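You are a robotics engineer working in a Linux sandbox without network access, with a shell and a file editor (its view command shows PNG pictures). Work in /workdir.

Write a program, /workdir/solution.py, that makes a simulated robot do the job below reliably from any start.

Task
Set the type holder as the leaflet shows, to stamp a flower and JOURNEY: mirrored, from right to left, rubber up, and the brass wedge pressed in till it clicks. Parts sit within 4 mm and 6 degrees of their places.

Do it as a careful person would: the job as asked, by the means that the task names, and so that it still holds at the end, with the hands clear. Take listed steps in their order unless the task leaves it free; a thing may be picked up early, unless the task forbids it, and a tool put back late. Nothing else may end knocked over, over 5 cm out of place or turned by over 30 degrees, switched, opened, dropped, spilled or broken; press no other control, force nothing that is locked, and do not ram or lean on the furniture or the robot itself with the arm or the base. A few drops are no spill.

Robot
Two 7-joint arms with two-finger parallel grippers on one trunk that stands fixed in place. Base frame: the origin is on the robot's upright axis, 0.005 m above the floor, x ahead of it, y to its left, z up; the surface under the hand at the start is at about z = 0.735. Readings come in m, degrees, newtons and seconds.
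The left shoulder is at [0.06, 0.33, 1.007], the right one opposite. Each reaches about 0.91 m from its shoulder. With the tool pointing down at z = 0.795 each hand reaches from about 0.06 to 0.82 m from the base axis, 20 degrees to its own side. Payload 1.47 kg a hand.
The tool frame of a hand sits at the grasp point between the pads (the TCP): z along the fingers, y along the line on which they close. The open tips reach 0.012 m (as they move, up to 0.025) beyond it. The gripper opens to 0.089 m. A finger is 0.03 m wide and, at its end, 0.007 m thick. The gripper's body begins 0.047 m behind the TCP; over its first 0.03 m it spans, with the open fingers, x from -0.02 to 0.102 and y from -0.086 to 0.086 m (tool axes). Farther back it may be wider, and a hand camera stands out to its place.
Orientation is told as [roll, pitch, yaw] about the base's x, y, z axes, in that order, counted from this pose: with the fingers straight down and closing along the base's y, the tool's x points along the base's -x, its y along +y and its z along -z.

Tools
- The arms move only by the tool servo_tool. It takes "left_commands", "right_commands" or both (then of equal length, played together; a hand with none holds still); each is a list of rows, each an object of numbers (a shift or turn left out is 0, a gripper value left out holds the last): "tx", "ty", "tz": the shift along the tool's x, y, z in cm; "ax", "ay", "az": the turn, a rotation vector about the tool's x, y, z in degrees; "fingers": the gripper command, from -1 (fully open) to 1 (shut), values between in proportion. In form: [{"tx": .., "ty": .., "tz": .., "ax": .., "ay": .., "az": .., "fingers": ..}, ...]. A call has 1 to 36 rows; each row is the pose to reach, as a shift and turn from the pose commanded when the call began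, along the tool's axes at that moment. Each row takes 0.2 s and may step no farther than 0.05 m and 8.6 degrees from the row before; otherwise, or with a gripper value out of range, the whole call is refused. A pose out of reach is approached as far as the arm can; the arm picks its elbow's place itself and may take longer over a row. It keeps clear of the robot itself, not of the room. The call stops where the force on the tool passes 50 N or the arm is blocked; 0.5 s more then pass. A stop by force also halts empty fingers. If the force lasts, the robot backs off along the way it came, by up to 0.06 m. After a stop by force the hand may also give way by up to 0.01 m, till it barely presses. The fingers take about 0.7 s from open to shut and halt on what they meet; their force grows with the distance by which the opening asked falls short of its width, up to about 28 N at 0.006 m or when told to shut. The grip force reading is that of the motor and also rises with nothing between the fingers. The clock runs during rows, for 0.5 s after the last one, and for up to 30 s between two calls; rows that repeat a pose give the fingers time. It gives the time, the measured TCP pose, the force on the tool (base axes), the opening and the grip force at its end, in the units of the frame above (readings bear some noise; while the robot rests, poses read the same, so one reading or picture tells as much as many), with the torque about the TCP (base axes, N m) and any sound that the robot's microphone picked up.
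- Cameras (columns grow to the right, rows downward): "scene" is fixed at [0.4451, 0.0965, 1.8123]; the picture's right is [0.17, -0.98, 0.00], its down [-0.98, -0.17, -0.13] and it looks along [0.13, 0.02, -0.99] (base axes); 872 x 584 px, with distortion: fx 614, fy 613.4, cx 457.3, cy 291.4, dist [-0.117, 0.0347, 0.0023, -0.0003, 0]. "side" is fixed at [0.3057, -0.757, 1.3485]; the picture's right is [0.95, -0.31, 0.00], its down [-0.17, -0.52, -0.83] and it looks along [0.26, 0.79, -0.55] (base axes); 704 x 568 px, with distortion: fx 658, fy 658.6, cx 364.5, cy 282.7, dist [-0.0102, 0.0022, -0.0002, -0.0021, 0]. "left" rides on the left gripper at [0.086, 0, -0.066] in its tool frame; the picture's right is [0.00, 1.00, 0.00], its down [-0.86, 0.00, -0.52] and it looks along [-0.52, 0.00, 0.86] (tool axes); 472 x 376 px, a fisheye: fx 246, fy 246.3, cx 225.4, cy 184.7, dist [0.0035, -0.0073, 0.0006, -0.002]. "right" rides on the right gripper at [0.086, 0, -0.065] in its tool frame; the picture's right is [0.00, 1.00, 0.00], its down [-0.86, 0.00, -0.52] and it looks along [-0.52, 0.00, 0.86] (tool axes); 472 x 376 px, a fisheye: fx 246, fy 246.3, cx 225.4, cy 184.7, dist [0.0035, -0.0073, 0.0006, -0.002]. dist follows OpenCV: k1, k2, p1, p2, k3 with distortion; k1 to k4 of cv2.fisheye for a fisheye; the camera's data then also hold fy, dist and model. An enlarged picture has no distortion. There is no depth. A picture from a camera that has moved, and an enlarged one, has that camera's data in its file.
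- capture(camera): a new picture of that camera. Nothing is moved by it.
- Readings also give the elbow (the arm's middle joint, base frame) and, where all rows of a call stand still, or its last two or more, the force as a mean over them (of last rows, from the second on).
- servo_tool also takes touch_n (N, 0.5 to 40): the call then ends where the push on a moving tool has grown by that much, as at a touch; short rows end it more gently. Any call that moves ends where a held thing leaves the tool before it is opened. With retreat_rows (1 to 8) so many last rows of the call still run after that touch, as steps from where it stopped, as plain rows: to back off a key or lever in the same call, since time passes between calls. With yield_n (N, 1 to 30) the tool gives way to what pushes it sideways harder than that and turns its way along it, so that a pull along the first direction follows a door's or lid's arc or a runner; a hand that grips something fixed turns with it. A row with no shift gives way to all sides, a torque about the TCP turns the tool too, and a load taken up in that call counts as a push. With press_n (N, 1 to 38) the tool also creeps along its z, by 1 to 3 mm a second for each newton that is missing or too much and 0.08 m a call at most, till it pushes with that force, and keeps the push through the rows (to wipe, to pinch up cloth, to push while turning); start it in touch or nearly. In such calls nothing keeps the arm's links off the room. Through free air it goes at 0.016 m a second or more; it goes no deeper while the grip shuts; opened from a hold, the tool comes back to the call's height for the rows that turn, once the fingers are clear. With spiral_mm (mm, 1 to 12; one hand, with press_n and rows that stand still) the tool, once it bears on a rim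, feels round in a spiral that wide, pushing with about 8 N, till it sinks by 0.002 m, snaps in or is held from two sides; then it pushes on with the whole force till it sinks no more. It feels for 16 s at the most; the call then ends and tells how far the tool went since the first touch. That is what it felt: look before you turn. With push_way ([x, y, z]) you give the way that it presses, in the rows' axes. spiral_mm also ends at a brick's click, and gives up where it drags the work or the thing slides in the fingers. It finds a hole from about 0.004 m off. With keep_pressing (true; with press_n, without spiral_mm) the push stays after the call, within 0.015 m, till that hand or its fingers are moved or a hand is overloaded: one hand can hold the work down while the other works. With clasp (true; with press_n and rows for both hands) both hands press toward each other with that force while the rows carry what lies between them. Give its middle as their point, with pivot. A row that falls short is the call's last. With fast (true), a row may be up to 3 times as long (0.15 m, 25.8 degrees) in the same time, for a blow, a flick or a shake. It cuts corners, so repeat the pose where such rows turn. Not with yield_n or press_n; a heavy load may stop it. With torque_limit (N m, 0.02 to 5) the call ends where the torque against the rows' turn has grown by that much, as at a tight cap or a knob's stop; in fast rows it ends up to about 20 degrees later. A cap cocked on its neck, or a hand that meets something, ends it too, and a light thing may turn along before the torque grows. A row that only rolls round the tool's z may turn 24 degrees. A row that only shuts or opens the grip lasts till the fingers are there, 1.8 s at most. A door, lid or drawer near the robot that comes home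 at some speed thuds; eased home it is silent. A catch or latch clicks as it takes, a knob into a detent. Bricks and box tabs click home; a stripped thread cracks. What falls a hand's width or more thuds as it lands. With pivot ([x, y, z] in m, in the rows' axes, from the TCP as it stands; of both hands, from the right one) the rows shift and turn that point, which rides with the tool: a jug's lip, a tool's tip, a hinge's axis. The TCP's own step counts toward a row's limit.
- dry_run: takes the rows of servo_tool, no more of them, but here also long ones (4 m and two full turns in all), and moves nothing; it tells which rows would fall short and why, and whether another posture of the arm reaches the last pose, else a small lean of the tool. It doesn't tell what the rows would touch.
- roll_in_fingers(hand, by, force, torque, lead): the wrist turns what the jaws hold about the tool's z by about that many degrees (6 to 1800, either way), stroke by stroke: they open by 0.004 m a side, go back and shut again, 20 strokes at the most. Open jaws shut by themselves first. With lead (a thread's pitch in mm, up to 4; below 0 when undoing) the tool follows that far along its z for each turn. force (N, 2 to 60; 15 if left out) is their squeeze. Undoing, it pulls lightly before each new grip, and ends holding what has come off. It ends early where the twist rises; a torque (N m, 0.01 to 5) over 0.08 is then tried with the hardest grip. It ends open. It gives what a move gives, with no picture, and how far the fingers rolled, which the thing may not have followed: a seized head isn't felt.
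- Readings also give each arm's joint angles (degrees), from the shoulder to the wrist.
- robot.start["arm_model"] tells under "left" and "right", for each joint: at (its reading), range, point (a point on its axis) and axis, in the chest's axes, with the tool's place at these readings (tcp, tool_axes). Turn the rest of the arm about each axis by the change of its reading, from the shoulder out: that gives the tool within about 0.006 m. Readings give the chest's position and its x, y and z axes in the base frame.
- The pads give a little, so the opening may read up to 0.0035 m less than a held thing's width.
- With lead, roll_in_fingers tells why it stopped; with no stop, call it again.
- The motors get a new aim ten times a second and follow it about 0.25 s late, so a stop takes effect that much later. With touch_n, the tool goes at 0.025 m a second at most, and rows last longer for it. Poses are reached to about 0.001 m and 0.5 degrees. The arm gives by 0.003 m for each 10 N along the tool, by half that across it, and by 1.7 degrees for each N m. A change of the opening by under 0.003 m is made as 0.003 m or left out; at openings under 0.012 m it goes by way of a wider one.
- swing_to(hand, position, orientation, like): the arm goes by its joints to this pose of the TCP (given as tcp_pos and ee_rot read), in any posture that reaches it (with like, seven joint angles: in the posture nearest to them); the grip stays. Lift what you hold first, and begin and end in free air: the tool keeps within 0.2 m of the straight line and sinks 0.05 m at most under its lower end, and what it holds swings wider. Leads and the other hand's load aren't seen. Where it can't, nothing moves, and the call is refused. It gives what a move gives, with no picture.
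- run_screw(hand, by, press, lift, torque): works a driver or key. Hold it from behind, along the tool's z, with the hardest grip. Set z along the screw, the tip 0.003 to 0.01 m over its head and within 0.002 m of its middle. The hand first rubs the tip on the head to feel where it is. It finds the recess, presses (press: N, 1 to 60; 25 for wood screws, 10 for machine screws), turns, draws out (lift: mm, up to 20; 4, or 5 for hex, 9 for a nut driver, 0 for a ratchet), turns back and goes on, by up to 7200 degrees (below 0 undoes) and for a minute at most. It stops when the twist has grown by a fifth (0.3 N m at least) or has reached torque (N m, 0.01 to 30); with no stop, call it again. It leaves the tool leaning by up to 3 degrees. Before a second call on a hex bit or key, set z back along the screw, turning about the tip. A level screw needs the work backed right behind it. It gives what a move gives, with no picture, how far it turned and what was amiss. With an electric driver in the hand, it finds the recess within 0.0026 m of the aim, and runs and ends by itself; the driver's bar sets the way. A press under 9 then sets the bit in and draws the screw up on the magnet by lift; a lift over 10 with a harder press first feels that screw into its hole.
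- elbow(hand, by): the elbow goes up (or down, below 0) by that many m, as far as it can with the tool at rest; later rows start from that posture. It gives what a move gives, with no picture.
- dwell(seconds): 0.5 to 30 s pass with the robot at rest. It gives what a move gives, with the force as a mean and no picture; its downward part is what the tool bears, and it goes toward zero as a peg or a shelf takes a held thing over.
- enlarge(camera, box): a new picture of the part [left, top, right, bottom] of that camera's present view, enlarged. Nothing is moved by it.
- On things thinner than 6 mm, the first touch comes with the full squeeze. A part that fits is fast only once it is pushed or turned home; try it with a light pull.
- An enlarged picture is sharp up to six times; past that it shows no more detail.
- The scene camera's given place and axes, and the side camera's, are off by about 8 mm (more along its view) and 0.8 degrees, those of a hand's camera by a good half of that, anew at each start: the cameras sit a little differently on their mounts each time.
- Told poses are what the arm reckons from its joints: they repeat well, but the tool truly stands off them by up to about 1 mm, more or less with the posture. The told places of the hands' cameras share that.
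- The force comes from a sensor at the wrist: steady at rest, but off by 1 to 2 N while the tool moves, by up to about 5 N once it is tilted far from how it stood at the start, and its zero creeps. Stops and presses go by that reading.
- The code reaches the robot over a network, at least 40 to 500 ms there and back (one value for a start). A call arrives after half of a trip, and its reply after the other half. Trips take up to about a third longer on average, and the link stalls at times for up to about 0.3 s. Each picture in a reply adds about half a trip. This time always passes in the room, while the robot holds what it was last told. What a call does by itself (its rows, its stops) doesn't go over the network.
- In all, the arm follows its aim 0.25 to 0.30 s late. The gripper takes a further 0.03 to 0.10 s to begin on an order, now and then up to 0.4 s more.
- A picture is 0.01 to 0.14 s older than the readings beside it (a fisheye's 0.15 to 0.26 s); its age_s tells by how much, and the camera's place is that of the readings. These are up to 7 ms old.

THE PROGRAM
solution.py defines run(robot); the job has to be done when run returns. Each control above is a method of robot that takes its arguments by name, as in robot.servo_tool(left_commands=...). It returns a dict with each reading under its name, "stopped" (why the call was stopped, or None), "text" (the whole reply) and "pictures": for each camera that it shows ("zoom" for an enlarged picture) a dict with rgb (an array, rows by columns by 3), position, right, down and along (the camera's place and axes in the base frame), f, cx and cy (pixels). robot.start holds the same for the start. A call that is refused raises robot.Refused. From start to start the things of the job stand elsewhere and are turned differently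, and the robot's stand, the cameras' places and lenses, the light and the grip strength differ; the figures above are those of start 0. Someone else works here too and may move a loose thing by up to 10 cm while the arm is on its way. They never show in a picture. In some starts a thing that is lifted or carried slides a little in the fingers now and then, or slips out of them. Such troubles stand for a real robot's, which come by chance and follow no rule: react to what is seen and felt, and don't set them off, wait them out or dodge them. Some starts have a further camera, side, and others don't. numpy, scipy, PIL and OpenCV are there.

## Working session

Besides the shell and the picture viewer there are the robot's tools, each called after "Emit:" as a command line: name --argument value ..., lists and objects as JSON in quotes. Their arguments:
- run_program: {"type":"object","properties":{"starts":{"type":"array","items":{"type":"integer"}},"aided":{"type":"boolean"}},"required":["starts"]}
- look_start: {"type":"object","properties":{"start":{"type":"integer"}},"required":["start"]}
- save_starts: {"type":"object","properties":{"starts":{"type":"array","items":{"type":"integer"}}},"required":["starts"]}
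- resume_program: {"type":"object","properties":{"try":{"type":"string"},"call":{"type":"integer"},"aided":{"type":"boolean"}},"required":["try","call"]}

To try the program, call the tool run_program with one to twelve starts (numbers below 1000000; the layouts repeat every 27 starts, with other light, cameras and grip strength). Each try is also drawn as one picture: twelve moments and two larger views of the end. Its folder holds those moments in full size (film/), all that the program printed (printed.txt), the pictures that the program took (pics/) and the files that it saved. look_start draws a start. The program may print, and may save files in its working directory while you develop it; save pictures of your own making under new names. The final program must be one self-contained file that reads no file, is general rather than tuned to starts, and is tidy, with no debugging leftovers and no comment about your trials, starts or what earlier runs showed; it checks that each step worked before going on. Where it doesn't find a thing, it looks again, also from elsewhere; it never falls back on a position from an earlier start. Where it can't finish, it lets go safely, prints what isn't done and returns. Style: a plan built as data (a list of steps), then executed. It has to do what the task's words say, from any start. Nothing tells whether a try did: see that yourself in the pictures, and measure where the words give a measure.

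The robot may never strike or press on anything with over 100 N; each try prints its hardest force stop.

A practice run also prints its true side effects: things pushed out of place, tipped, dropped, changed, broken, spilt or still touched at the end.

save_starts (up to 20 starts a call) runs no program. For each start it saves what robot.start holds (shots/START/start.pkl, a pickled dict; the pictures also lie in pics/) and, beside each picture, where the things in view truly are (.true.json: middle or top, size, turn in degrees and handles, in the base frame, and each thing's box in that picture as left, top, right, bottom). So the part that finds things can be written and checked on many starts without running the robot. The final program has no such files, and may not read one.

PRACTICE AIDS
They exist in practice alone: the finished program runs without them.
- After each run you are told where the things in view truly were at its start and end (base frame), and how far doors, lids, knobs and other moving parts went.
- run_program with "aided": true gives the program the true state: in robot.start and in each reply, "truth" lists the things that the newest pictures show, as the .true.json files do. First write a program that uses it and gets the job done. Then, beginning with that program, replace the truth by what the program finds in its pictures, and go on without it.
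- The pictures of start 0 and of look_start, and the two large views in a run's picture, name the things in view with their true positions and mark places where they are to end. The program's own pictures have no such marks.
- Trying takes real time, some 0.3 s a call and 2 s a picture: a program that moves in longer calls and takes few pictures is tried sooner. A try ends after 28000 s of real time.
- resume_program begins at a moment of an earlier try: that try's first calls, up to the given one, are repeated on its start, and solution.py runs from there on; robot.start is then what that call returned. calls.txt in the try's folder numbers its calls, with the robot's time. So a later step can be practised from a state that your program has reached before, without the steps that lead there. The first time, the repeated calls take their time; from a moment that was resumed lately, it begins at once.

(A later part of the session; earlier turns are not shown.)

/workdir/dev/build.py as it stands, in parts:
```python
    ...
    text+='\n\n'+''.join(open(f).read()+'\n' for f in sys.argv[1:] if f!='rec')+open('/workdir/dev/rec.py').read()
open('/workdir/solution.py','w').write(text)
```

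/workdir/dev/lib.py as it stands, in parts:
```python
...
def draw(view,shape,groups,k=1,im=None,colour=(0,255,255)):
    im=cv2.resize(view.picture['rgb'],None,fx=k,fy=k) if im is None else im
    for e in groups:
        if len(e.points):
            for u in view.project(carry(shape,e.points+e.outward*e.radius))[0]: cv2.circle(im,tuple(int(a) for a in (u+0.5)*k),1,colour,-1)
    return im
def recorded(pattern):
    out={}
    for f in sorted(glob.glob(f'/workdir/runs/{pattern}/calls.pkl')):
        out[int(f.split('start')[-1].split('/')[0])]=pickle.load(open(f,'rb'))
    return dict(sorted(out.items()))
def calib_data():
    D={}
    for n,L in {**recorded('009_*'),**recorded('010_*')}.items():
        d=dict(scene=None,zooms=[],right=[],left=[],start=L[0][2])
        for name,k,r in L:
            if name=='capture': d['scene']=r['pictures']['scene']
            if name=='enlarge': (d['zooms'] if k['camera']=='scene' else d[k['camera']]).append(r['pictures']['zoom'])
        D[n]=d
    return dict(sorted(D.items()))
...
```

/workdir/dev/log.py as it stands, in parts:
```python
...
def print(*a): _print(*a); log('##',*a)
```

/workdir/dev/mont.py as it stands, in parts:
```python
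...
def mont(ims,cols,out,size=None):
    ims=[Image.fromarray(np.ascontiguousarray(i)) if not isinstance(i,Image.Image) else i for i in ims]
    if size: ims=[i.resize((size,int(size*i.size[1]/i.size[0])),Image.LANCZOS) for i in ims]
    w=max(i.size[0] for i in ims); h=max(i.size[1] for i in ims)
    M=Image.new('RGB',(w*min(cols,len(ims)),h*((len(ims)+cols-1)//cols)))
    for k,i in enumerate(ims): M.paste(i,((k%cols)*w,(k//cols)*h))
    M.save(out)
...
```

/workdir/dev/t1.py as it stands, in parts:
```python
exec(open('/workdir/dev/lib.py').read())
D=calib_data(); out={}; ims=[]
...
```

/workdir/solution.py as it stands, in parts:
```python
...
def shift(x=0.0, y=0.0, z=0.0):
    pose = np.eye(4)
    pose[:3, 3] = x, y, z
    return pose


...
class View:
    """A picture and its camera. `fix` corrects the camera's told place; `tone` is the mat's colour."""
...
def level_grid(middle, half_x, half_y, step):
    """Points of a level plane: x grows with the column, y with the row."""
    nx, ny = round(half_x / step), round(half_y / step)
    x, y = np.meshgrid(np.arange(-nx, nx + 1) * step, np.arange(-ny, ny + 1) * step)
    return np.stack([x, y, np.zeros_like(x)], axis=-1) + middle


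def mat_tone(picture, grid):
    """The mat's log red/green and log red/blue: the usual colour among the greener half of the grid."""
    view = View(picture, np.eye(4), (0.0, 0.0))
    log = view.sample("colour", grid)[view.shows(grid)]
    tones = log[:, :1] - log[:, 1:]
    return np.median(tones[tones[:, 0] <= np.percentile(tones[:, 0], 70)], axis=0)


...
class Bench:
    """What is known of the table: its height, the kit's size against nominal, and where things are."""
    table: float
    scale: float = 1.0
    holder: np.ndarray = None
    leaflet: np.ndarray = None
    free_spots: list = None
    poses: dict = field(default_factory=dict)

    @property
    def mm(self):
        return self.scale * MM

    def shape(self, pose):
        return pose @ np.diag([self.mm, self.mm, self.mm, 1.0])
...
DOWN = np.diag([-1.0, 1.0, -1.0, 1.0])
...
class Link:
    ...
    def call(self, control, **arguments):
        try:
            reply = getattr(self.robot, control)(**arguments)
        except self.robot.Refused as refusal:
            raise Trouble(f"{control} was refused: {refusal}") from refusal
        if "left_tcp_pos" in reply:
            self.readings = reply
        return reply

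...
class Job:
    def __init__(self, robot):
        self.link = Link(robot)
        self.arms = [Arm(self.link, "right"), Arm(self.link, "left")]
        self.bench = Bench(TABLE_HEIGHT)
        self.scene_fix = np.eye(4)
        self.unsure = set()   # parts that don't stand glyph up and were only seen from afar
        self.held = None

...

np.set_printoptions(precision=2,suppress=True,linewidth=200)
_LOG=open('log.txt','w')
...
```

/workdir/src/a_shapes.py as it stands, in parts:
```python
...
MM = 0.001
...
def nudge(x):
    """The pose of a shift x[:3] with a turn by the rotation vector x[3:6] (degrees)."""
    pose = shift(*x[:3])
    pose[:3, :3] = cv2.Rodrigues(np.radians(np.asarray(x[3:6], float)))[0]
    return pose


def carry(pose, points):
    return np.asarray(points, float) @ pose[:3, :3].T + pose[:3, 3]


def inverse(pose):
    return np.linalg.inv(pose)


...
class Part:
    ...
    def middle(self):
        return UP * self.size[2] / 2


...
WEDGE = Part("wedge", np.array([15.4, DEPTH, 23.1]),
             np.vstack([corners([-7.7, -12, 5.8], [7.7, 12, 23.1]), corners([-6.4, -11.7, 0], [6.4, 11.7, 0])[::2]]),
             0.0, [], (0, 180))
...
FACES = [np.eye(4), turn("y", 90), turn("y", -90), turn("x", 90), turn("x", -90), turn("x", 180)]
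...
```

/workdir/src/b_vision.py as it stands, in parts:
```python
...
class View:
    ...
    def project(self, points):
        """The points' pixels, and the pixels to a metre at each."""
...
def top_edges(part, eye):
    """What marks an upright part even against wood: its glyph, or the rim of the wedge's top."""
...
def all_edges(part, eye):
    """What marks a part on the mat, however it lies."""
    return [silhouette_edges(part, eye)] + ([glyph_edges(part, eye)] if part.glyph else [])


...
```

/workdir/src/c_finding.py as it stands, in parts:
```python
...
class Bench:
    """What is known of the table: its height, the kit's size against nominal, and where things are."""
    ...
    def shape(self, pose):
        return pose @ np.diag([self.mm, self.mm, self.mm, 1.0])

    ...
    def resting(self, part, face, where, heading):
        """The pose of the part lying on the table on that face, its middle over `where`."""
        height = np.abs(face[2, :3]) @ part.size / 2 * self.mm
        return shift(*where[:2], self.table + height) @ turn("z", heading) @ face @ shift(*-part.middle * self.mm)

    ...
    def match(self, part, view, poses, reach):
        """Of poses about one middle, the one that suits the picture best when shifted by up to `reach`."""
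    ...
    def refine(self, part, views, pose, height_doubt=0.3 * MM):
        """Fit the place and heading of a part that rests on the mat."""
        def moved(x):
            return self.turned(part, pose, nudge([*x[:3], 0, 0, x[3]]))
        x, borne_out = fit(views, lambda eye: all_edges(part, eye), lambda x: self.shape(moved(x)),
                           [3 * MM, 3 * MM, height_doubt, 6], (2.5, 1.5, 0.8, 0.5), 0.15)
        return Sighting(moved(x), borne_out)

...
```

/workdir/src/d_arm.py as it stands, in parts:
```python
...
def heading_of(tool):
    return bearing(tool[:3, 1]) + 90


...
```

```bash
cd /workdir && cat runs/011_start4/log.txt; ls runs/011_start4 runs/011_start4/film; ls runs/011_start4/pics | tail -30; cat shots/4/pics/*scene*.true.json | head -c 3500
```

```text
calib right 8 0.864 [ 0.5805 -0.1458  0.7429] -86.562 0.992 [-6.29 -4.77 -5.89]
scene 0.944 [2.15 2.56 3.95]
survey R 1.980 [0.5411 0.2338 0.7576] -23 1
survey U 1.970 [ 0.5304 -0.3078  0.7577] -142 1
survey Y 1.970 [0.5445 0.1038 0.7577] -73 1
survey E 1.970 [ 0.6738 -0.2583  0.7581] 156 1
survey O 1.960 [0.5971 0.2023 0.7581] 93 1
survey flower 1.950 [ 0.6365 -0.0398  0.7579] 8 1
survey J 1.940 [ 0.5292 -0.218   0.7576] -115 1
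survey N 1.860 [ 0.481  -0.0971  0.7578] 141 1
survey wedge 1.890 [0.6886 0.0314 0.7514] -47 0
move flower right True 1.800 0.038 [ 0.5849 -0.2187  0.7544]
relocate flower 1.000 [ 0.13 -0.28  0.39] 0.364
grip flower right 23.600 23.809 [-0.71  0.01  1.35] [ 0.  -0.3  0.4] [  8.2  50.5  26.4  78.2 -24.4  56.8  32. ]
in hand 1.000 [-0.73 -0.37 -0.01] [-0.02 -0.03  0.07]
holder [-0.    0.04  0.18] 37 44
   a [-1.03 -0.16 33.09] 0.360  [-0.02 -0.3   0.1 ] []
   b [-1.23 -0.36 19.49] 0.260  [ 0.1  -0.01  0.  ] []
   c [-1.49  1.11 13.18] 0.330  [0.  0.  0.1] []
   d [-1.67 -0.97  7.39] 0.320  [0.11 0.19 0.2 ] []
   e [-0.02  1.    4.18] 0.220  [-0.8  -0.05 -0.1 ] []
   f [-0.03 -0.08  0.07] 0.350 STOP [-0.11 -0.09  0.4 ] []
relocate flower 1.000 [ 0.19 -0.34  0.36] 0.767
seated flower [0.32 0.35 0.43] 0.671
move J right True 5.700 0.031 [ 0.5837 -0.1993  0.7544]
relocate J 1.000 [ 0.71 -0.11  0.28] 0.738
grip J right 24.000 23.809 [ 0.36  0.24 -0.37] [0.1 0.  0.7] [ -0.5  20.9  14.9 124.   -9.7  36.  -43. ]
in hand 1.000 [ 0.05  0.63 -0.03] [-0.04  0.75  0.05]
holder [-0.    0.04  0.17] 38 48
   a [-1.61  0.37 32.76] 0.390  [-0.18  0.31  0.1 ] []
   b [-1.82 -0.23 19.56] 0.240  [-0.09  0.11  0.1 ] []
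   c [ 0.24  0.22 13.3 ] 0.170  [-0.19  0.11  0.1 ] []
   d [-1.91 -0.54  7.6 ] 0.220  [-0.17  0.51  0.1 ] []
   e [-0.26  0.25  4.2 ] 0.170  [-0.19  0.21  0.  ] []
   f [-0.49  0.37 -0.14] 0.170 STOP [-0.31 -0.18  0.7 ] []
relocate J 1.000 [-0.03 -0.07  0.59] 0.409
seated J [-0.42  0.54  0.45] 0.523
move O left False 3.100 0.036 [0.42   0.     0.7429]
calib left 8 0.901 [ 0.5808 -0.1466  0.7433] -86.380 0.990 [-2.01 -0.47  1.84]
relocate O 1.000 [ 0.13 -1.07  0.38] 0.453
grip O left 22.400 22.390 [ 0.23 -0.37  0.02] [ 0.2 -0.4  0.1] [ -9.5  32.4  25.1 108.  -19.1  43.7  29.8]
put [ 0.17 -0.67  0.68] stopped in row 15 (left hand): the force on the tool changed by as much as was asked; the commanded pose now lies on the row's line, as far along as the tool got [ 0.3 -0.2  0.2] [  9.5  24.   33.4 123.5 -21.4  38.1  58.1]
move O right True 1.800 0.038 [ 0.5826 -0.1807  0.7544]
relocate O 1.000 [-0.06 -0.27  0.49] 0.291
grip O right 23.600 23.809 [ 0.47 -0.01  0.34] [ 0.2 -0.2 -0.1] [ 17.2  23.1  26.1 122.9 -16.4  37.3 -35.8]
in hand 0.990 [-0.36 -0.13 -0.56] [-0.03  0.21 -0.05]
holder [-0.    0.23  0.24] 29 52
   a [-1.56  0.17 33.12] 0.220  [ 0.22  0.29 -0.6 ] []
   b [-1.03 -0.1  19.47] 0.320  [ 0.22  0.29 -0.1 ] []
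   c [-0.96  0.12 13.22] 0.520  [0.6  0.06 0.  ] []
   d [-1.71  0.25  7.87] 0.320  [ 0.12  0.29 -0.3 ] []
   e [ 0.01 -0.5   3.72] 0.230  [-0.09  0.21  0.  ] []
   f [-0.28 -0.39 -0.28] 0.260 STOP [0.32 0.38 0.3 ] []
relocate O 1.000 [ 0.39 -0.11  0.54] 0.192
seated O [-0.15  0.37  0.26] 0.422
move U right True 1.600 0.038 [ 0.5813 -0.1595  0.7544]
relocate U 1.000 [1.   0.1  0.32] 0.494
grip U right 23.600 23.809 [ 0.39 -0.05 -0.12] [ 0.1 -0.5  0.1] [ -9.2  18.9  12.3 126.9  -6.3  34.6 -30. ]
in hand 0.910 [ 1.28  0.15 -0.09] [ 0.06 -1.29 -0.31]
holder [0.   0.14 0.02] 28 52
   a [-1.47 -0.08 33.52] 0.430  [0.34 0.58 0.  ] []
   b [-0.88  0.14 19.08] 0.470  [0.21 0.09 0.  ] []
   c [-1.68  0.48 13.83] 0.430  [0.22 0.29 0.1 ] []
   d [-1.25 -0.04  6.92] 0.410  [0.52 0.37 0.  ] []
   e [-0.23 -0.65  4.33] 0.300  [0.31 0.08 0.  ] []
   f [0.37 0.06 0.3 ] 0.460 STOP [0.32 0.38 0.2 ] []
relocate U 1.000 [0.51 0.46 0.07] 0.926
seated U [-0.05  0.75  0.37] 1.352
move R left True 2.300 0.038 [ 0.5802 -0.1404  0.7544]
relocate R 1.000 [ 0.17 -1.57  0.2 ] 0.356
grip R left 23.600 23.809 [-0.18 -0.19 -0.14] [ 0.5 -0.3  0.2] [ -6.9  20.5  18.3 125.2 -11.1  35.7  -3.8]
in hand 0.940 [0.69 0.17 0.43] [-0.01 -0.63 -0.13]
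holder [ 0.   -0.16  0.21] 39 54
   a [-0.98 -0.26 33.22] 0.390  [ 0.32  0.28 -0.2 ] []
   b [-1.4   0.22 19.43] 0.290  [0.51 0.17 0.  ] []
   c [-1.51  0.2  13.03] 0.340  [0.11 0.19 0.2 ] []
   d [-1.37 -0.03  7.82] 0.390  [0.52 0.27 0.  ] []
   e [0.72 0.57 4.13] 0.340  [0.41 0.18 0.1 ] []
   f [ 0.27 -0.28  0.43] 0.290 STOP [0.32 0.38 0.7 ] []
relocate R 1.000 [ 0.37  0.52 -0.38] 0.636
seated R [-0.22 -0.06  0.05] 0.693
move N left True 1.600 0.038 [ 0.579  -0.1205  0.7544]
relocate N 1.000 [ 0.88 -1.21  0.44] 0.389
grip N left 23.600 23.809 [ 0.03 -0.42 -0.21] [-0.3  0.3  1.9] [ 16.8  43.   35.1  95.3 -30.3  51.5  24.9]
in hand 1.000 [ 0.3  -0.63 -0.16] [ 0.01  0.37 -0.14]
holder [-0.    0.04  0.18] 28 52
   a [-0.56 -0.28 33.76] 0.400  [0.7  0.06 0.3 ] []
   b [-1.33 -0.45 18.41] 0.330  [0.42 0.28 0.2 ] []
   c [-2.23  0.59 13.72] 0.570  [ 0.51  0.17 -0.1 ] []
   d [-0.62  0.19  7.92] 0.200  [0.52 0.27 0.2 ] []
   e [-0.12 -0.69  3.67] 0.440  [0.32 0.38 0.  ] []
   f [0.57 0.04 0.12] 0.270 STOP [0.21 0.09 1.  ] []
relocate N 1.000 [-0.08  0.81 -0.12] 0.758
seated N [-0.24 -0.03  0.  ] 0.906
move E right True 1.300 0.038 [ 0.5779 -0.1019  0.7544]
relocate E 1.000 [0.4  0.19 0.25] 0.567
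grip E right 23.600 23.809 [-0.3   0.81  0.61] [ 0.2 -0.2  0.4] [ -8.2  44.1  18.7  86.7 -16.6  52.1  40.8]
in hand 0.870 [0.27 1.11 0.41] [ 0.05 -0.18 -0.  ]
holder [1.17 0.15 0.1 ] 45 56
   a [-1.71 -0.67 33.18] 0.500  [ 0.13  0.49 -0.1 ] []
   b [-0.94  0.31 18.28] 0.410  [0.02 0.4  0.  ] []
   c [-1.01  0.06 14.16] 0.340  [0.33 0.48 0.2 ] []
   d [-1.71 -0.67  7.28] 0.500  [0.01 0.2  0.2 ] []
   e [0.07 0.62 4.38] 0.480  [0.21 0.09 0.  ] []
   f [-0.22  0.74  0.88] 0.350 STOP [0.02 0.3  0.5 ] []
relocate E 1.000 [-0.32  0.02  0.2 ] 0.754
seated E [0.91 0.49 1.08] 0.489
move Y left True 1.200 0.038 [ 0.5769 -0.0853  0.7544]
relocate Y 1.000 [ 0.11 -1.4   0.23] 0.561
grip Y left 23.600 23.809 [0.15 0.04 0.39] [ 0.1 -0.2  0.6] [  5.6  28.   19.9 114.  -14.4  40.3 -37.7]
in hand 1.000 [0.41 0.05 0.13] [ 0.   -1.55 -0.  ]
holder [-0.    0.39  0.09] 35 46
   a [-1.03  0.79 33.65] 0.210  [0.24 0.69 0.3 ] []
   b [-0.97 -0.13 19.15] 0.140  [0.31 0.18 0.1 ] []
   c [-0.95 -0.41 12.84] 0.220  [0.41 0.18 0.3 ] []
   d [-1.79 -0.21  7.55] 0.320  [0.32 0.28 0.2 ] []
   e [0.19 0.22 5.04] 0.220  [0.12 0.39 0.1 ] []
   f [0.69 0.29 2.84] 0.220 STOP [0.41 0.08 0.5 ] []
relocate Y 1.000 [ 0.05  0.19 -2.26] 1.177
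seated Y [0.51 0.65 0.58] 1.115
examine wedge 3 0.937 [250, 250, 226, 226, 62, 62, 28, 28] [0.6881 0.0306 0.751 ] [-0.69  0.72  0.  ]
move wedge right False 6.500 0.038 [ 0.42   -0.002   0.7442]
relocate wedge 1.000 [-0.59  0.73  0.24] 0.561
grip wedge right 23.600 23.809 [0.73 1.11 0.42] [0.  0.9 0.3] [ 28.   68.5  22.5  46.1 -43.8  70.7 -80.2]
put [0.494  0.125  0.8788] stopped in row 13 (right hand): the force on the tool changed by as much as was asked; the commanded pose now lies on the row's line, as far along as the tool got [ 0.4 -1.2  0.9] [-52.   70.   66.7 144.8   1.1  -0.5 -97.8]
move wedge left True 1.200 0.038 [ 0.5759 -0.0689  0.7544]
relocate wedge 1.000 [ 1.87 -1.56  0.15] 0.034
grip wedge left 23.600 23.809 [ 0.7  -0.14 -0.18] [ 0.5 -0.5  0.6] [ 17.3  21.8  24.6 124.9 -15.8  35.9 -36.7]
in hand 1.000 [ 3.17 -0.51 -2.23] [-0.01 -2.78  0.15]
holder [1.08 0.43 0.01] 52 64
   a [-1.09  0.73 34.19] 0.350  [ 0.42  0.38 -0.4 ] []
   b [-1.1   0.55 22.89] 0.210 STOP [0.52 0.27 0.5 ] []
   c [-0.9   0.53 22.79] 0.210 STOP [0.32 0.38 1.  ] []
   d [-0.67  0.67 22.73] 0.230 STOP [0.4233 0.3753 0.8   ] []
## set the wedge on its pin: the wedge did not go into the channel
put [ 0.58 -0.22 -2.14] None [ 0.2 -0.3  2.4] [ 15.   21.5  26.2 126.5 -14.   32.8 -38.9]
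move wedge left True 1.200 0.038 [ 0.5759 -0.0689  0.7544]
relocate wedge 1.000 [ 0.58 -3.65  0.11] 0.185
grip wedge left 23.600 23.809 [-0.95  1.07  0.24] [ 0.2 -0.5  0.3] [ 17.   22.1  25.1 124.6 -16.1  36.  -36.5]
in hand 0.950 [ 3.33  0.76 -2.79] [ 0.01 -2.94  0.03]
holder [ 1.07  0.59 -0.04] 52 62
   a [-0.19  0.16 33.47] 0.220  [ 0.2  -0.01 -0.5 ] []
   b [-2.28 -0.18 18.95] 0.290  [ 0.42  0.28 -0.2 ] []
   c [-1.07 -0.23 13.45] 0.220  [ 0.41  0.18 -0.2 ] []
   d [-1.98 -0.37  7.05] 0.220  [ 0.32  0.28 -0.4 ] []
   e [-0.4   0.6   6.04] 0.320  [-1.67 -1.1   2.3 ] []
   f [-0.34  0.5   6.05] 0.290 STOP [-0.08  0.41  0.4 ] []
relocate wedge 0.860 [ 0.3  -2.66  2.89] 0.546
seated wedge [3.41 1.29 8.95] 0.554
touch [ 0.71 -0.04 -0.05] [ 0.3 -0.3  0.8] 0.000
press 10 [ 0.91 -0.34 -0.15] [-3.8  2.9  9.7] []
press 20 [ 1.61 -0.74 -0.15] [-7.3  5.9 20.5] []
press 30 [ 7.91 -1.54 -0.45] [-1.   5.3 29.2] []
press 38 [ 8.71 -2.24 -0.35] [-4.7  7.4 37.6] []
relocate wedge 1.000 [-0.78 -2.02  7.57] 2.589
## Done.
## calls 358 real 330 cpu 10
runs/011_start4:
calls.pkl
calls.txt
film
film.png
log.txt
pics
printed.txt
solution.py

runs/011_start4/film:
00_0s.png
01_33s.png
02_61s.png
03_92s.png
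04_131s.png
05_183s.png
06_217s.png
07_285s.png
08_360s.png
09_441s.png
10_492s.png
11_548s.png
292_zoom.json
292_zoom.png
303_zoom.json
303_zoom.png
306_scene.json
306_scene.png
310_zoom.json
310_zoom.png
313_zoom.json
313_zoom.png
316_zoom.json
316_zoom.png
323_zoom.json
323_zoom.png
337_scene.json
337_scene.png
340_zoom.json
340_zoom.png
348_zoom.json
348_zoom.png
362_scene.json
362_scene.png
365_zoom.json
365_zoom.png
373_zoom.json
373_zoom.png
384_zoom.json
384_zoom.png
395_zoom.json
395_zoom.png
{"time_s": 0.0, "things": [{"name": "flower type block", "centre": [0.636, -0.04, 0.757], "size": [0.024, 0.024, 0.028], "yaw": -82.0, "tilt": 0, "foot_top_z": [0.743, 0.77], "box": [462, 235, 483, 260]}, {"name": "letter j type block", "centre": [0.53, -0.218, 0.757], "size": [0.014, 0.024, 0.028], "yaw": -116.0, "tilt": 0, "foot_top_z": [0.743, 0.77], "box": [604, 303, 624, 326]}, {"name": "letter o type block", "centre": [0.597, 0.201, 0.757], "size": [0.022, 0.024, 0.028], "yaw": 94.0, "tilt": 0, "foot_top_z": [0.743, 0.77], "box": [281, 280, 303, 303]}, {"name": "letter u type block", "centre": [0.531, -0.308, 0.757], "size": [0.019, 0.024, 0.028], "yaw": -142.0, "tilt": 0, "foot_top_z": [0.743, 0.77], "box": [667, 295, 694, 320]}, {"name": "letter r type block", "centre": [0.541, 0.233, 0.757], "size": [0.018, 0.024, 0.028], "yaw": -23.0, "tilt": 0, "foot_top_z": [0.743, 0.77], "box": [258, 325, 283, 346]}, {"name": "letter n type block", "centre": [0.481, -0.098, 0.757], "size": [0.021, 0.024, 0.028], "yaw": -39.0, "tilt": 0, "foot_top_z": [0.743, 0.77], "box": [515, 346, 540, 372]}, {"name": "letter e type block", "centre": [0.674, -0.258, 0.757], "size": [0.016, 0.024, 0.028], "yaw": 155.0, "tilt": 0, "foot_top_z": [0.743, 0.77], "box": [616, 197, 640, 219]}, {"name":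 "letter y type block", "centre": [0.544, 0.103, 0.757], "size": [0.017, 0.024, 0.028], "yaw": -72.0, "tilt": 0, "foot_top_z": [0.743, 0.77], "box": [359, 312, 379, 336]}, {"name": "brass wedge", "centre": [0.688, 0.031, 0.75], "size": [0.015, 0.024, 0.023], "yaw": 133.0, "tilt": 90, "foot_top_z": [0.743, 0.758], "box": [404, 204, 429, 230]}, {"name": "type holder", "centre": [0.58, -0.145, 0.754], "size": [0.192, 0.042, 0.023], "yaw": -86.0, "tilt": 0, "foot_top_z": [0.743, 0.766], "box": [481, 255, 630, 309]}]}
```

```bash
cd /workdir && cat > dev/t3.py <<'E'
exec(open('/workdir/dev/lib.py').read())
L=recorded('011_*')[4]
ims=[]
for i,(name,k,r) in enumerate(L):
    if name=='enlarge' and i>270 and k['camera']!='scene':
        print(i,k, r['pictures']['zoom']['rgb'].shape, r['pictures']['zoom']['f'])
        im=r['pictures']['zoom']['rgb'].copy()
        cv2.putText(im,str(i),(5,25),0,0.8,(255,255,255),2)
        ims.append(im)
print(open('/workdir/dev/mont.py').read())
mont(ims,4,'/workdir/my/m.png',(480,400))
E
python3 dev/t3.py
```

```text
274 {'camera': 'left', 'box': [186, 168, 264, 254]} (472, 472, 3) 1311.5
277 {'camera': 'left', 'box': [178, 156, 261, 243]} (472, 472, 3) 1301.9
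280 {'camera': 'left', 'box': [185, 167, 264, 253]} (472, 472, 3) 1311.5
286 {'camera': 'right', 'box': [193, 133, 277, 219]} (472, 472, 3) 1317.3
302 {'camera': 'left', 'box': [182, 131, 271, 217]} (472, 472, 3) 1270.3
310 {'camera': 'left', 'box': [171, 106, 280, 263]} (472, 472, 3) 702.9
326 {'camera': 'left', 'box': [180, 132, 268, 218]} (472, 472, 3) 1285.0
334 {'camera': 'left', 'box': [172, 106, 282, 261]} (472, 472, 3) 711.9
344 {'camera': 'left', 'box': [184, 137, 269, 220]} (472, 472, 3) 1335.2
355 {'camera': 'left', 'box': [164, 138, 260, 231]} (472, 472, 3) 1176.2
import sys,pickle,numpy as np
from PIL import Image
def mont(ims,cols,out,size=None):
    ims=[Image.fromarray(np.ascontiguousarray(i)) if not isinstance(i,Image.Image) else i for i in ims]
    if size: ims=[i.resize((size,int(size*i.size[1]/i.size[0])),Image.LANCZOS) for i in ims]
    w=max(i.size[0] for i in ims); h=max(i.size[1] for i in ims)
    M=Image.new('RGB',(w*min(cols,len(ims)),h*((len(ims)+cols-1)//cols)))
    for k,i in enumerate(ims): M.paste(i,((k%cols)*w,(k//cols)*h))
    M.save(out)
if __name__=='__main__':
    L=pickle.load(open(sys.argv[1],'rb'))
    mont([l[2]['rgb'] for l in L],4,'my/m.png')
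Traceback (most recent call last):
  File "/workdir/dev/t3.py", line 11, in <module>
    mont(ims,4,'/workdir/my/m.png',(480,400))
    ~~~~^^^^^^^^^^^^^^^^^^^^^^^^^^^^^^^^^^^^^
  File "/workdir/dev/mont.py", line 5, in mont
    if size: ims=[i.resize((size,int(size*i.size[1]/i.size[0])),Image.LANCZOS) for i in ims]
                                     ~~~~~~~~~~~~~~^~~~~~~~~~
TypeError: unsupported operand type(s) for /: 'tuple' and 'int'
```

View /workdir/my/m.png

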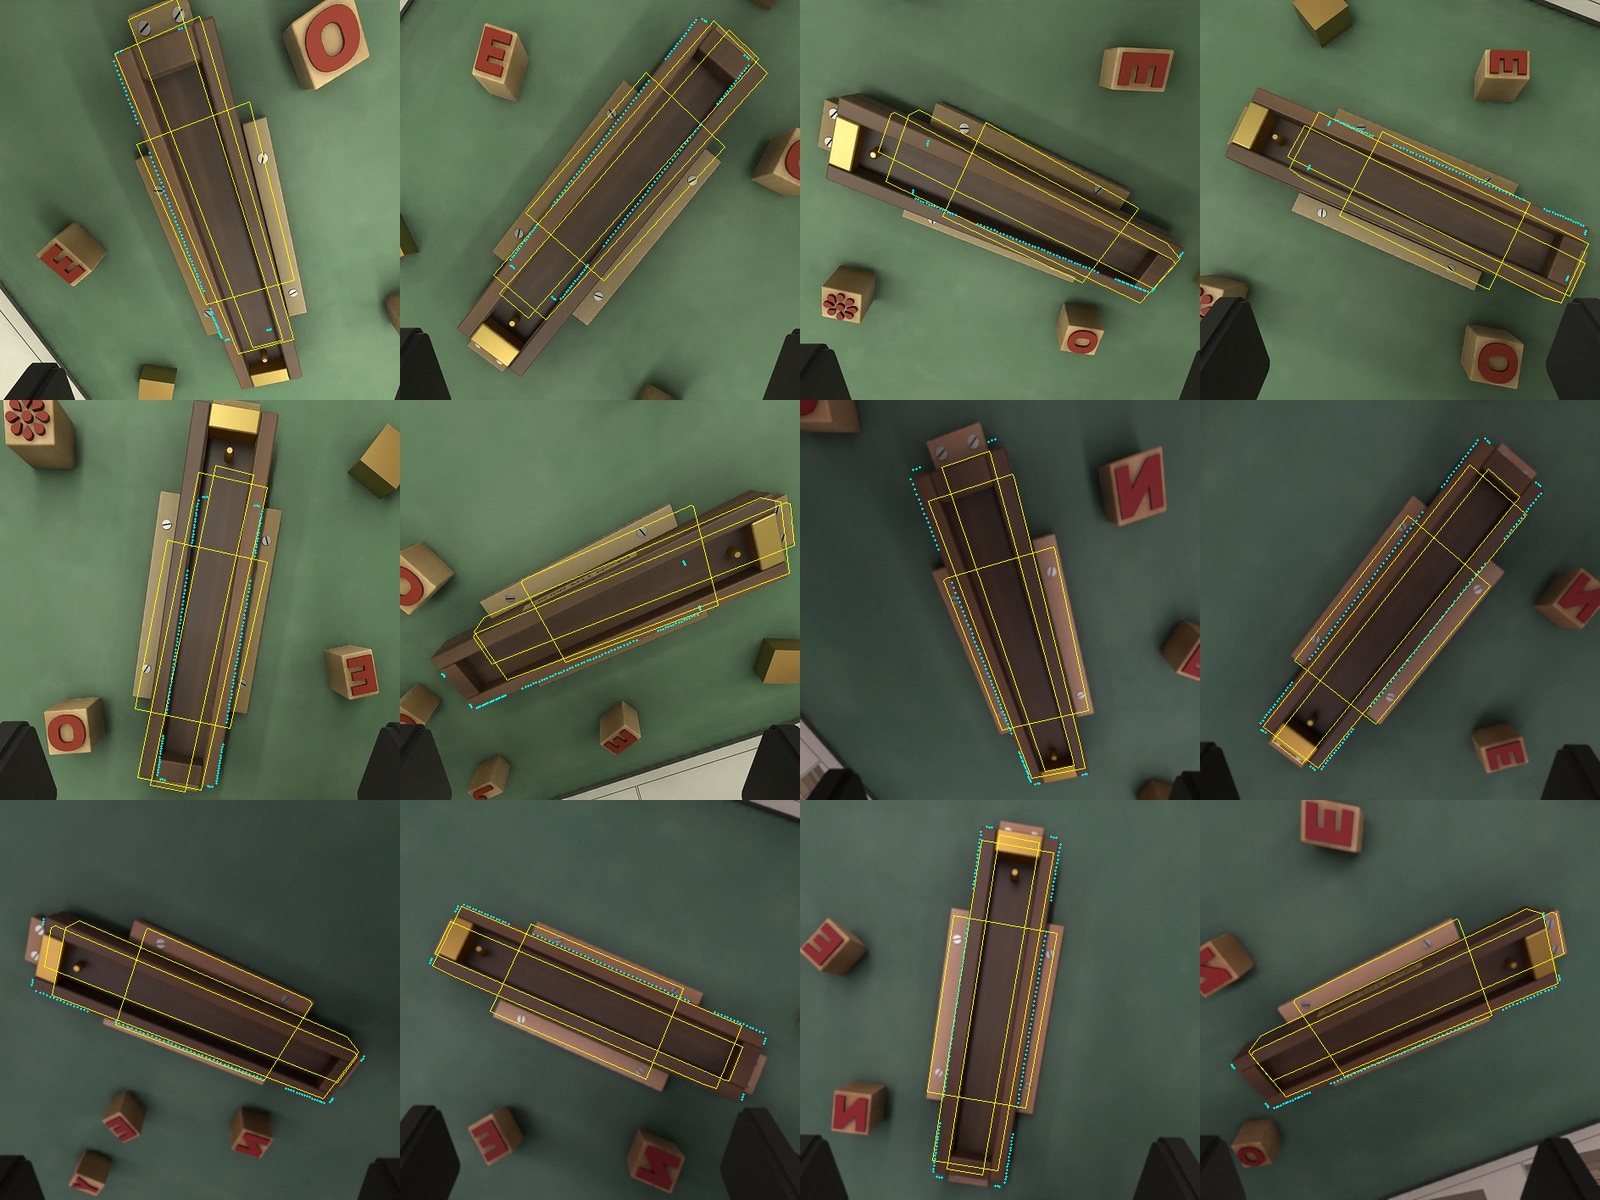

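```bash
cd /workdir && sed -i 's/(480,400))/400)/; /mont.py/d' dev/t3.py && python3 dev/t3.py >/dev/null
```

```text
(no output)
```

View /workdir/my/m.png

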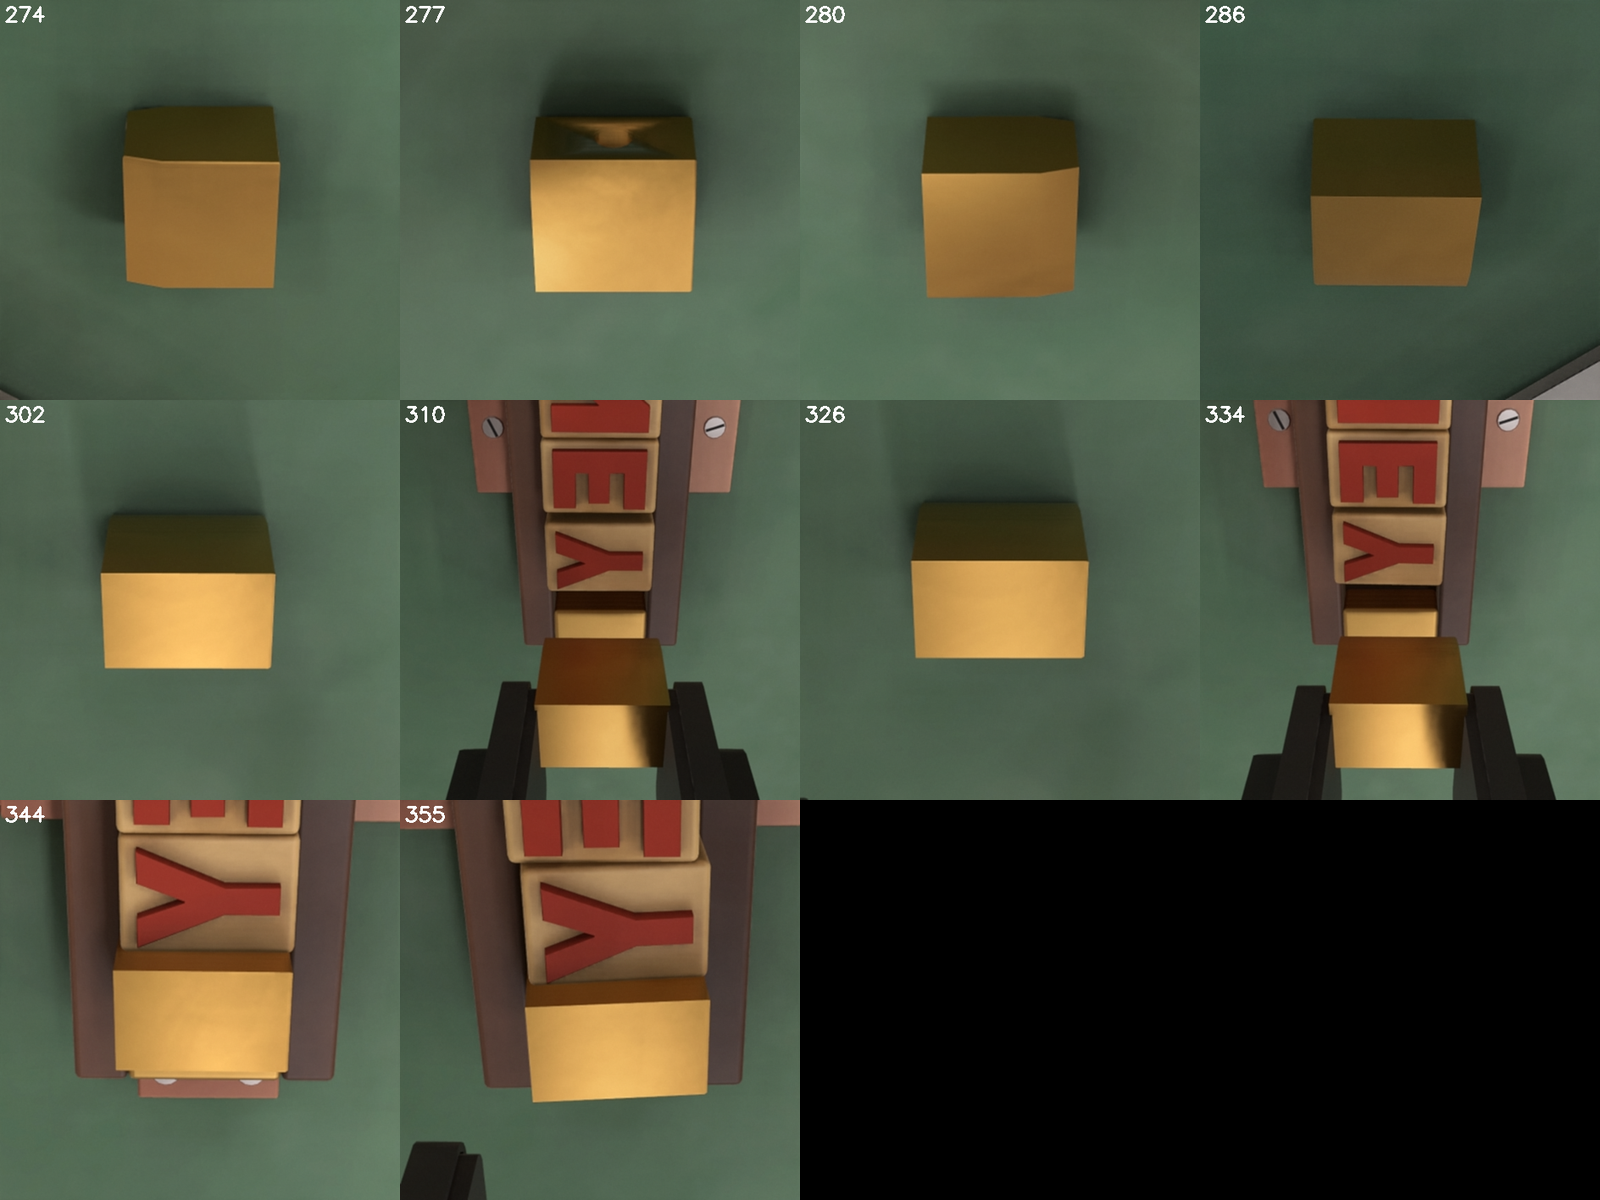

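```bash
cd /workdir && cat >> dev/lib.py <<'E'
class StopReplay(BaseException): pass
def replay(folder, upto):
    """Run the try's own solution on its recorded replies up to that call; returns (namespace, job, log)."""
    folder=glob.glob(f'/workdir/runs/{folder}')[0]
    L=pickle.load(open(folder+'/calls.pkl','rb'))
    text=open(folder+'/solution.py').read().split('np.set_printoptions(precision=2')[0]
    ns={'log':lambda *a:None,'print':lambda *a:None,'__name__':'builtins'}
    exec(compile(text,'old','exec'),ns)
    class R:
        class Refused(Exception): pass
        start=L[0][2]; i=0
        def __getattr__(s,name):
            def f(**k):
                s.i+=1
                if s.i>upto: raise StopReplay
                assert L[s.i][0]==name,(s.i,L[s.i][0],name)
                if 'refused' in L[s.i][2]: raise s.Refused(L[s.i][2]['refused'])
                return L[s.i][2]
            return f
    jobs=[]; init=ns['Job'].__init__
    def keep(s,r): init(s,r); jobs.append(s)
    ns['Job'].__init__=keep
    try: ns['run'](R())
    except StopReplay: pass
    return ns,jobs[0],L
def state_of(job):
    b=job.bench
    return dict(bench={k:getattr(b,k) for k in ('table','scale','holder','leaflet','free_spots','poses')},scene_fix=job.scene_fix,
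                arms={a.hand:dict(fix=a.camera.fix,tone=a.camera.tone,calibrated=a.calibrated) for a in job.arms})
def view_at(L,i,st):
    name,k,r=L[i]
    if k['camera']=='scene':
        j=max(j for j in range(i+1) if L[j][0]=='capture' and L[j][1]['camera']=='scene')
        tone=mat_tone(L[j][2]['pictures']['scene'],level_grid([0.55,0,st['bench']['table']],0.2,0.35,0.004))
        return View(list(r['pictures'].values())[0],st['scene_fix'],tone)
    a=st['arms'][k['camera']]
    return View(list(r['pictures'].values())[0],a['fix'],a['tone'])
def tool_at(L,i,hand):
    r=[l[2] for l in L[:i+1] if hand+'_tcp_pos' in l[2]][-1]
    p=shift(*r[hand+'_tcp_pos']); p[:3,:3]=Rotation.from_euler('xyz',r[hand+'_ee_rot'],degrees=True).as_matrix(); return p@DOWN
E
cat > dev/t3.py <<'E'
exec(open('/workdir/dev/lib.py').read())
ns,job,L=replay('011_start4',283)
st=state_of(job); pickle.dump(st,open('/workdir/my/st011.pkl','wb'))
print(st['bench']['poses']['wedge'])
print(open('/workdir/runs/011_start4/calls.txt').read().splitlines()[268:273])
for i in range(266,274): print(i,L[i][0],L[i][2].get('time_s'))
E
time python3 dev/t3.py
```

```text
[[-0.     -0.7247 -0.6891  0.696 ]
 [ 0.     -0.6891  0.7247  0.0223]
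 [-1.      0.      0.      0.751 ]
 [ 0.      0.      0.      1.    ]]
['269 394.3 s swing_to', '270 394.4 s capture', '271 400.2 s servo_tool', '272 401.7 s servo_tool', '273 402.9 s dwell']
266 dwell 389.3
267 enlarge None
268 servo_tool 391.6
269 swing_to 394.3
270 capture None
271 servo_tool 400.2
272 servo_tool 401.7
273 dwell 402.9
real	0m8.279s
user	0m7.583s
sys	0m0.648s
```

```bash
cd /workdir && cat > dev/t3.py <<'E'
exec(open('/workdir/dev/lib.py').read())
L=recorded('011_*')[4]; st=pickle.load(open('/workdir/my/st011.pkl','rb')); b=Bench(**st['bench'])
ims=[]
lying=b.poses['wedge']
for idx,pose in (([274,277,280],lying),([286],lying),([302],None),([326],None)):
    V=[view_at(L,i,st) for i in idx]
    if pose is None:
        t=tool_at(L,idx[0],'left'); 
        pose=b.resting(WEDGE,FACES[0],carry(t,[0.0088,0,0]),heading_of(t))
        pose=b.match(WEDGE,V[0],[pose],0.012)[1]
    s=b.refine(WEDGE,V,pose)
    print(idx,s.share,b.middle(WEDGE,s.pose))
    for v in V:
        sh=b.shape(s.pose); eye=carry(inverse(sh),v.eye)
        im=draw(v,sh,all_edges(WEDGE,eye),k=2)
        im=draw(v,sh,top_edges(WEDGE,eye),k=2,im=im,colour=(255,0,255))
        c=(v.project(b.middle(WEDGE,s.pose))[0]*2).astype(int)
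        ims.append(im[c[1]-270:c[1]+270,c[0]-260:c[0]+260])
mont(ims,3,'/workdir/my/m.png')
E
python3 dev/t3.py
```

```text
[274, 277, 280] 0.9335664335664335 [0.6881 0.0306 0.751 ]
[286] 1.0 [0.6876 0.0314 0.7512]
[302] 1.0 [ 0.4219 -0.0016  0.7545]
[326] 1.0 [ 0.4224 -0.0052  0.7545]
```

View /workdir/my/m.png

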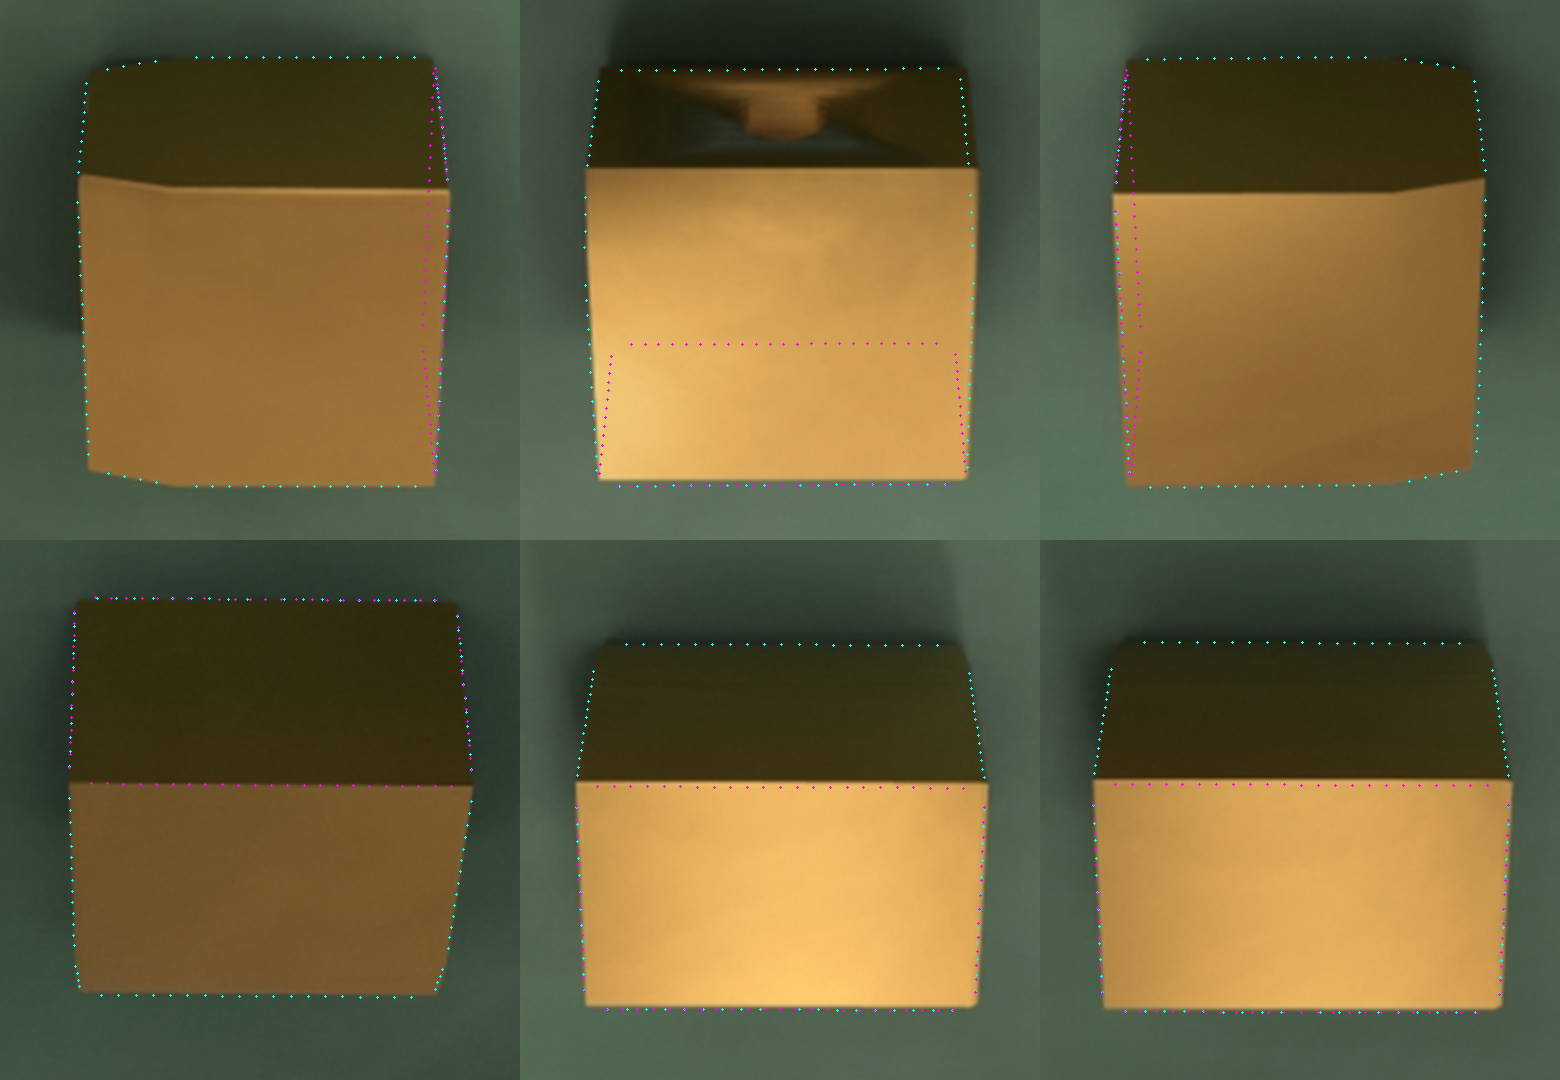

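```bash
cd /workdir && cat > dev/t3.py <<'E'
exec(open('/workdir/dev/lib.py').read())
L=recorded('011_*')[4]
cmd={h:tool_at(L,0,h) for h in ('left','right')}
E=[]
for i,(name,k,r) in enumerate(L):
    if name=='swing_to':
        h=k['hand']; p=shift(*k['position']); p[:3,:3]=Rotation.from_euler('xyz',k['orientation'],degrees=True).as_matrix(); cmd[h]=p@DOWN
        print(i,'swing',(tool_at(L,i,h)-cmd[h])[:3,3]/MM) if i<80 else 0
    if name=='servo_tool':
        h='left' if 'left_commands' in k else 'right'; row=k[h+'_commands'][-1]
        if cmd[h] is None: continue
        if r['stopped']: cmd[h]=None; continue
        cmd[h]=cmd[h]@nudge([row.get(a,0)/100 for a in ('tx','ty','tz')]+[row.get(a,0) for a in ('ax','ay','az')])
        m=tool_at(L,i,h); e=(m-cmd[h])[:3,3]/MM; rv=Rotation.from_matrix(m[:3,:3]@cmd[h][:3,:3].T).as_rotvec(degrees=True)
        E.append([*e,*rv])
        if 35<i<85: print(i,h,len(k[h+'_commands']),'step %5.1f'%(10*np.linalg.norm([row.get(a,0) for a in ('tx','ty','tz')])),e.round(2),rv.round(2),'touch' in str(k))
    if name=='dwell' and 35<i<85 and cmd['right'] is not None: print(i,'dwell',((tool_at(L,i,'right')-cmd['right'])[:3,3]/MM).round(2))
E=np.array(E); print(E.mean(0),E.std(0))
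print(L[50][2].get('text'))
E
python3 dev/t3.py
```

```text
1 swing [ 0.  -0.3  0.5]
2 swing [0.1 0.  0.4]
28 swing [-0.3  0.6 -0.4]
39 right 16 step 608.5 [ 0.1   0.7  -0.58] [ 0.15  0.21 -0.18] False
40 dwell [-0.2   0.   -0.48]
42 right 1 step  24.7 [0.44 0.07 0.37] [ 0.09 -0.1   0.1 ] False
43 right 1 step  14.9 [ 0.56 -0.01  1.02] [ 0.06  0.1  -0.22] False
44 right 5 step  16.7 [ 0.12  0.21 -0.03] [-0.01 -0.11 -0.04] True
45 right 1 step   0.0 [-0.18 -0.09 -0.33] [-0.02 -0.01 -0.04] False
46 right 4 step  52.0 [ 0.01 -0.27  0.57] [-0.01 -0.11 -0.04] False
47 right 12 step 182.5 [ 0.33 -0.03 -0.21] [-0.02  0.09 -0.06] False
48 dwell [ 0.13 -0.03 -0.11]
50 right 1 step   6.9 [-0.22 -0.28 -0.03] [-0.08 -0.04  0.12] False
51 right 5 step  13.7 [-0.63 -0.35  0.04] [-0.14 -0.17 -0.11] True
52 right 4 step   6.1 [ 0.66 -0.12 -0.19] [-0.13  0.11  0.07] True
53 right 6 step   5.9 [-0.47  0.22 -0.22] [-0.18 -0.12 -0.15] True
54 right 4 step   3.6 [ 0.42  0.25 -0.44] [-0.14 -0.24  0.02] True
61 swing [-0.3  0.1 -0.4]
63 right 14 step 414.9 [-0.15 -0.66  0.73] [-0.2  -0.18 -0.05] False
64 dwell [-0.25 -0.76  0.73]
66 right 1 step  21.5 [-0.11 -0.12  0.19] [-0.03  0.18  0.13] False
67 right 1 step  13.5 [ 0.02 -0.01 -0.04] [ 0.11  0.   -0.18] False
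68 right 4 step  15.8 [ 0.39 -0.07  0.03] [ 0.2  -0.27 -0.  ] True
69 right 1 step   0.0 [0.39 0.23 0.33] [-0.2  -0.18  0.  ] False
70 right 4 step  52.0 [-0.57  0.12 -0.87] [-0.16  0.13 -0.  ] False
71 right 4 step  54.1 [ 0.14 -0.64 -0.27] [0.14 0.15 0.18] False
72 dwell [-0.16 -0.54 -0.17]
74 right 1 step   8.6 [-0.06 -0.24 -0.4 ] [ 0.21 -0.21 -0.16] False
75 right 5 step  13.4 [-0.1   0.29 -0.24] [ 0.24  0.03 -0.2 ] True
76 right 4 step   6.2 [ 0.21 -1.1  -0.38] [ 0.09  0.05 -0.15] True
77 right 7 step   6.0 [-0.38 -0.41 -0.22] [-0.07  0.07  0.01] True
78 right 4 step   3.8 [-0.14 -0.04 -0.46] [-0.22  0.1   0.07] True
[ 0.0058 -0.0048  0.0461 -0.0001 -0.0075  0.0051] [0.7358 0.6073 0.8455 0.1519 0.123  0.1535]
time_s: 67.6
left_tcp_pos: [0.26, 0.5, 0.9504]
left_ee_rot: [-0.2, 0.1, -140.2]
left_force: [0.3, -0.2, 0.1]
left_moment: [0.03, 0.04, 0.01]
left_finger_gap: 0.0888
left_grasp_force: 0.0
left_joint angles: [-37.0, -42.5, -2.8, 155.3, -2.2, 67.1, 1.6]
left_elbow: [-0.0691, 0.236, 1.258]
right_tcp_pos: [0.5841, -0.213, 0.8267]
right_ee_rot: [0.3, 0.0, -86.0]
right_force: [-0.3, 0.0, 0.1]
right_moment: [0.0, -0.05, 0.0]
right_finger_gap: 0.0236
right_grasp_force: 28.0
right_joint angles: [-29.5, 31.5, 46.8, 110.5, -29.6, 50.4, -61.4]
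right_elbow: [0.2391, -0.3868, 1.2379]
right joints allow a turn about the tool's z of: [260.0, -130.0]
chest position: [0.0, 0.0001, 1.0069]
chest axes: [[1.0, 0.0, 0.0], [0.0, 1.0, 0.0], [0.0, 0.0, 1.0]]
```

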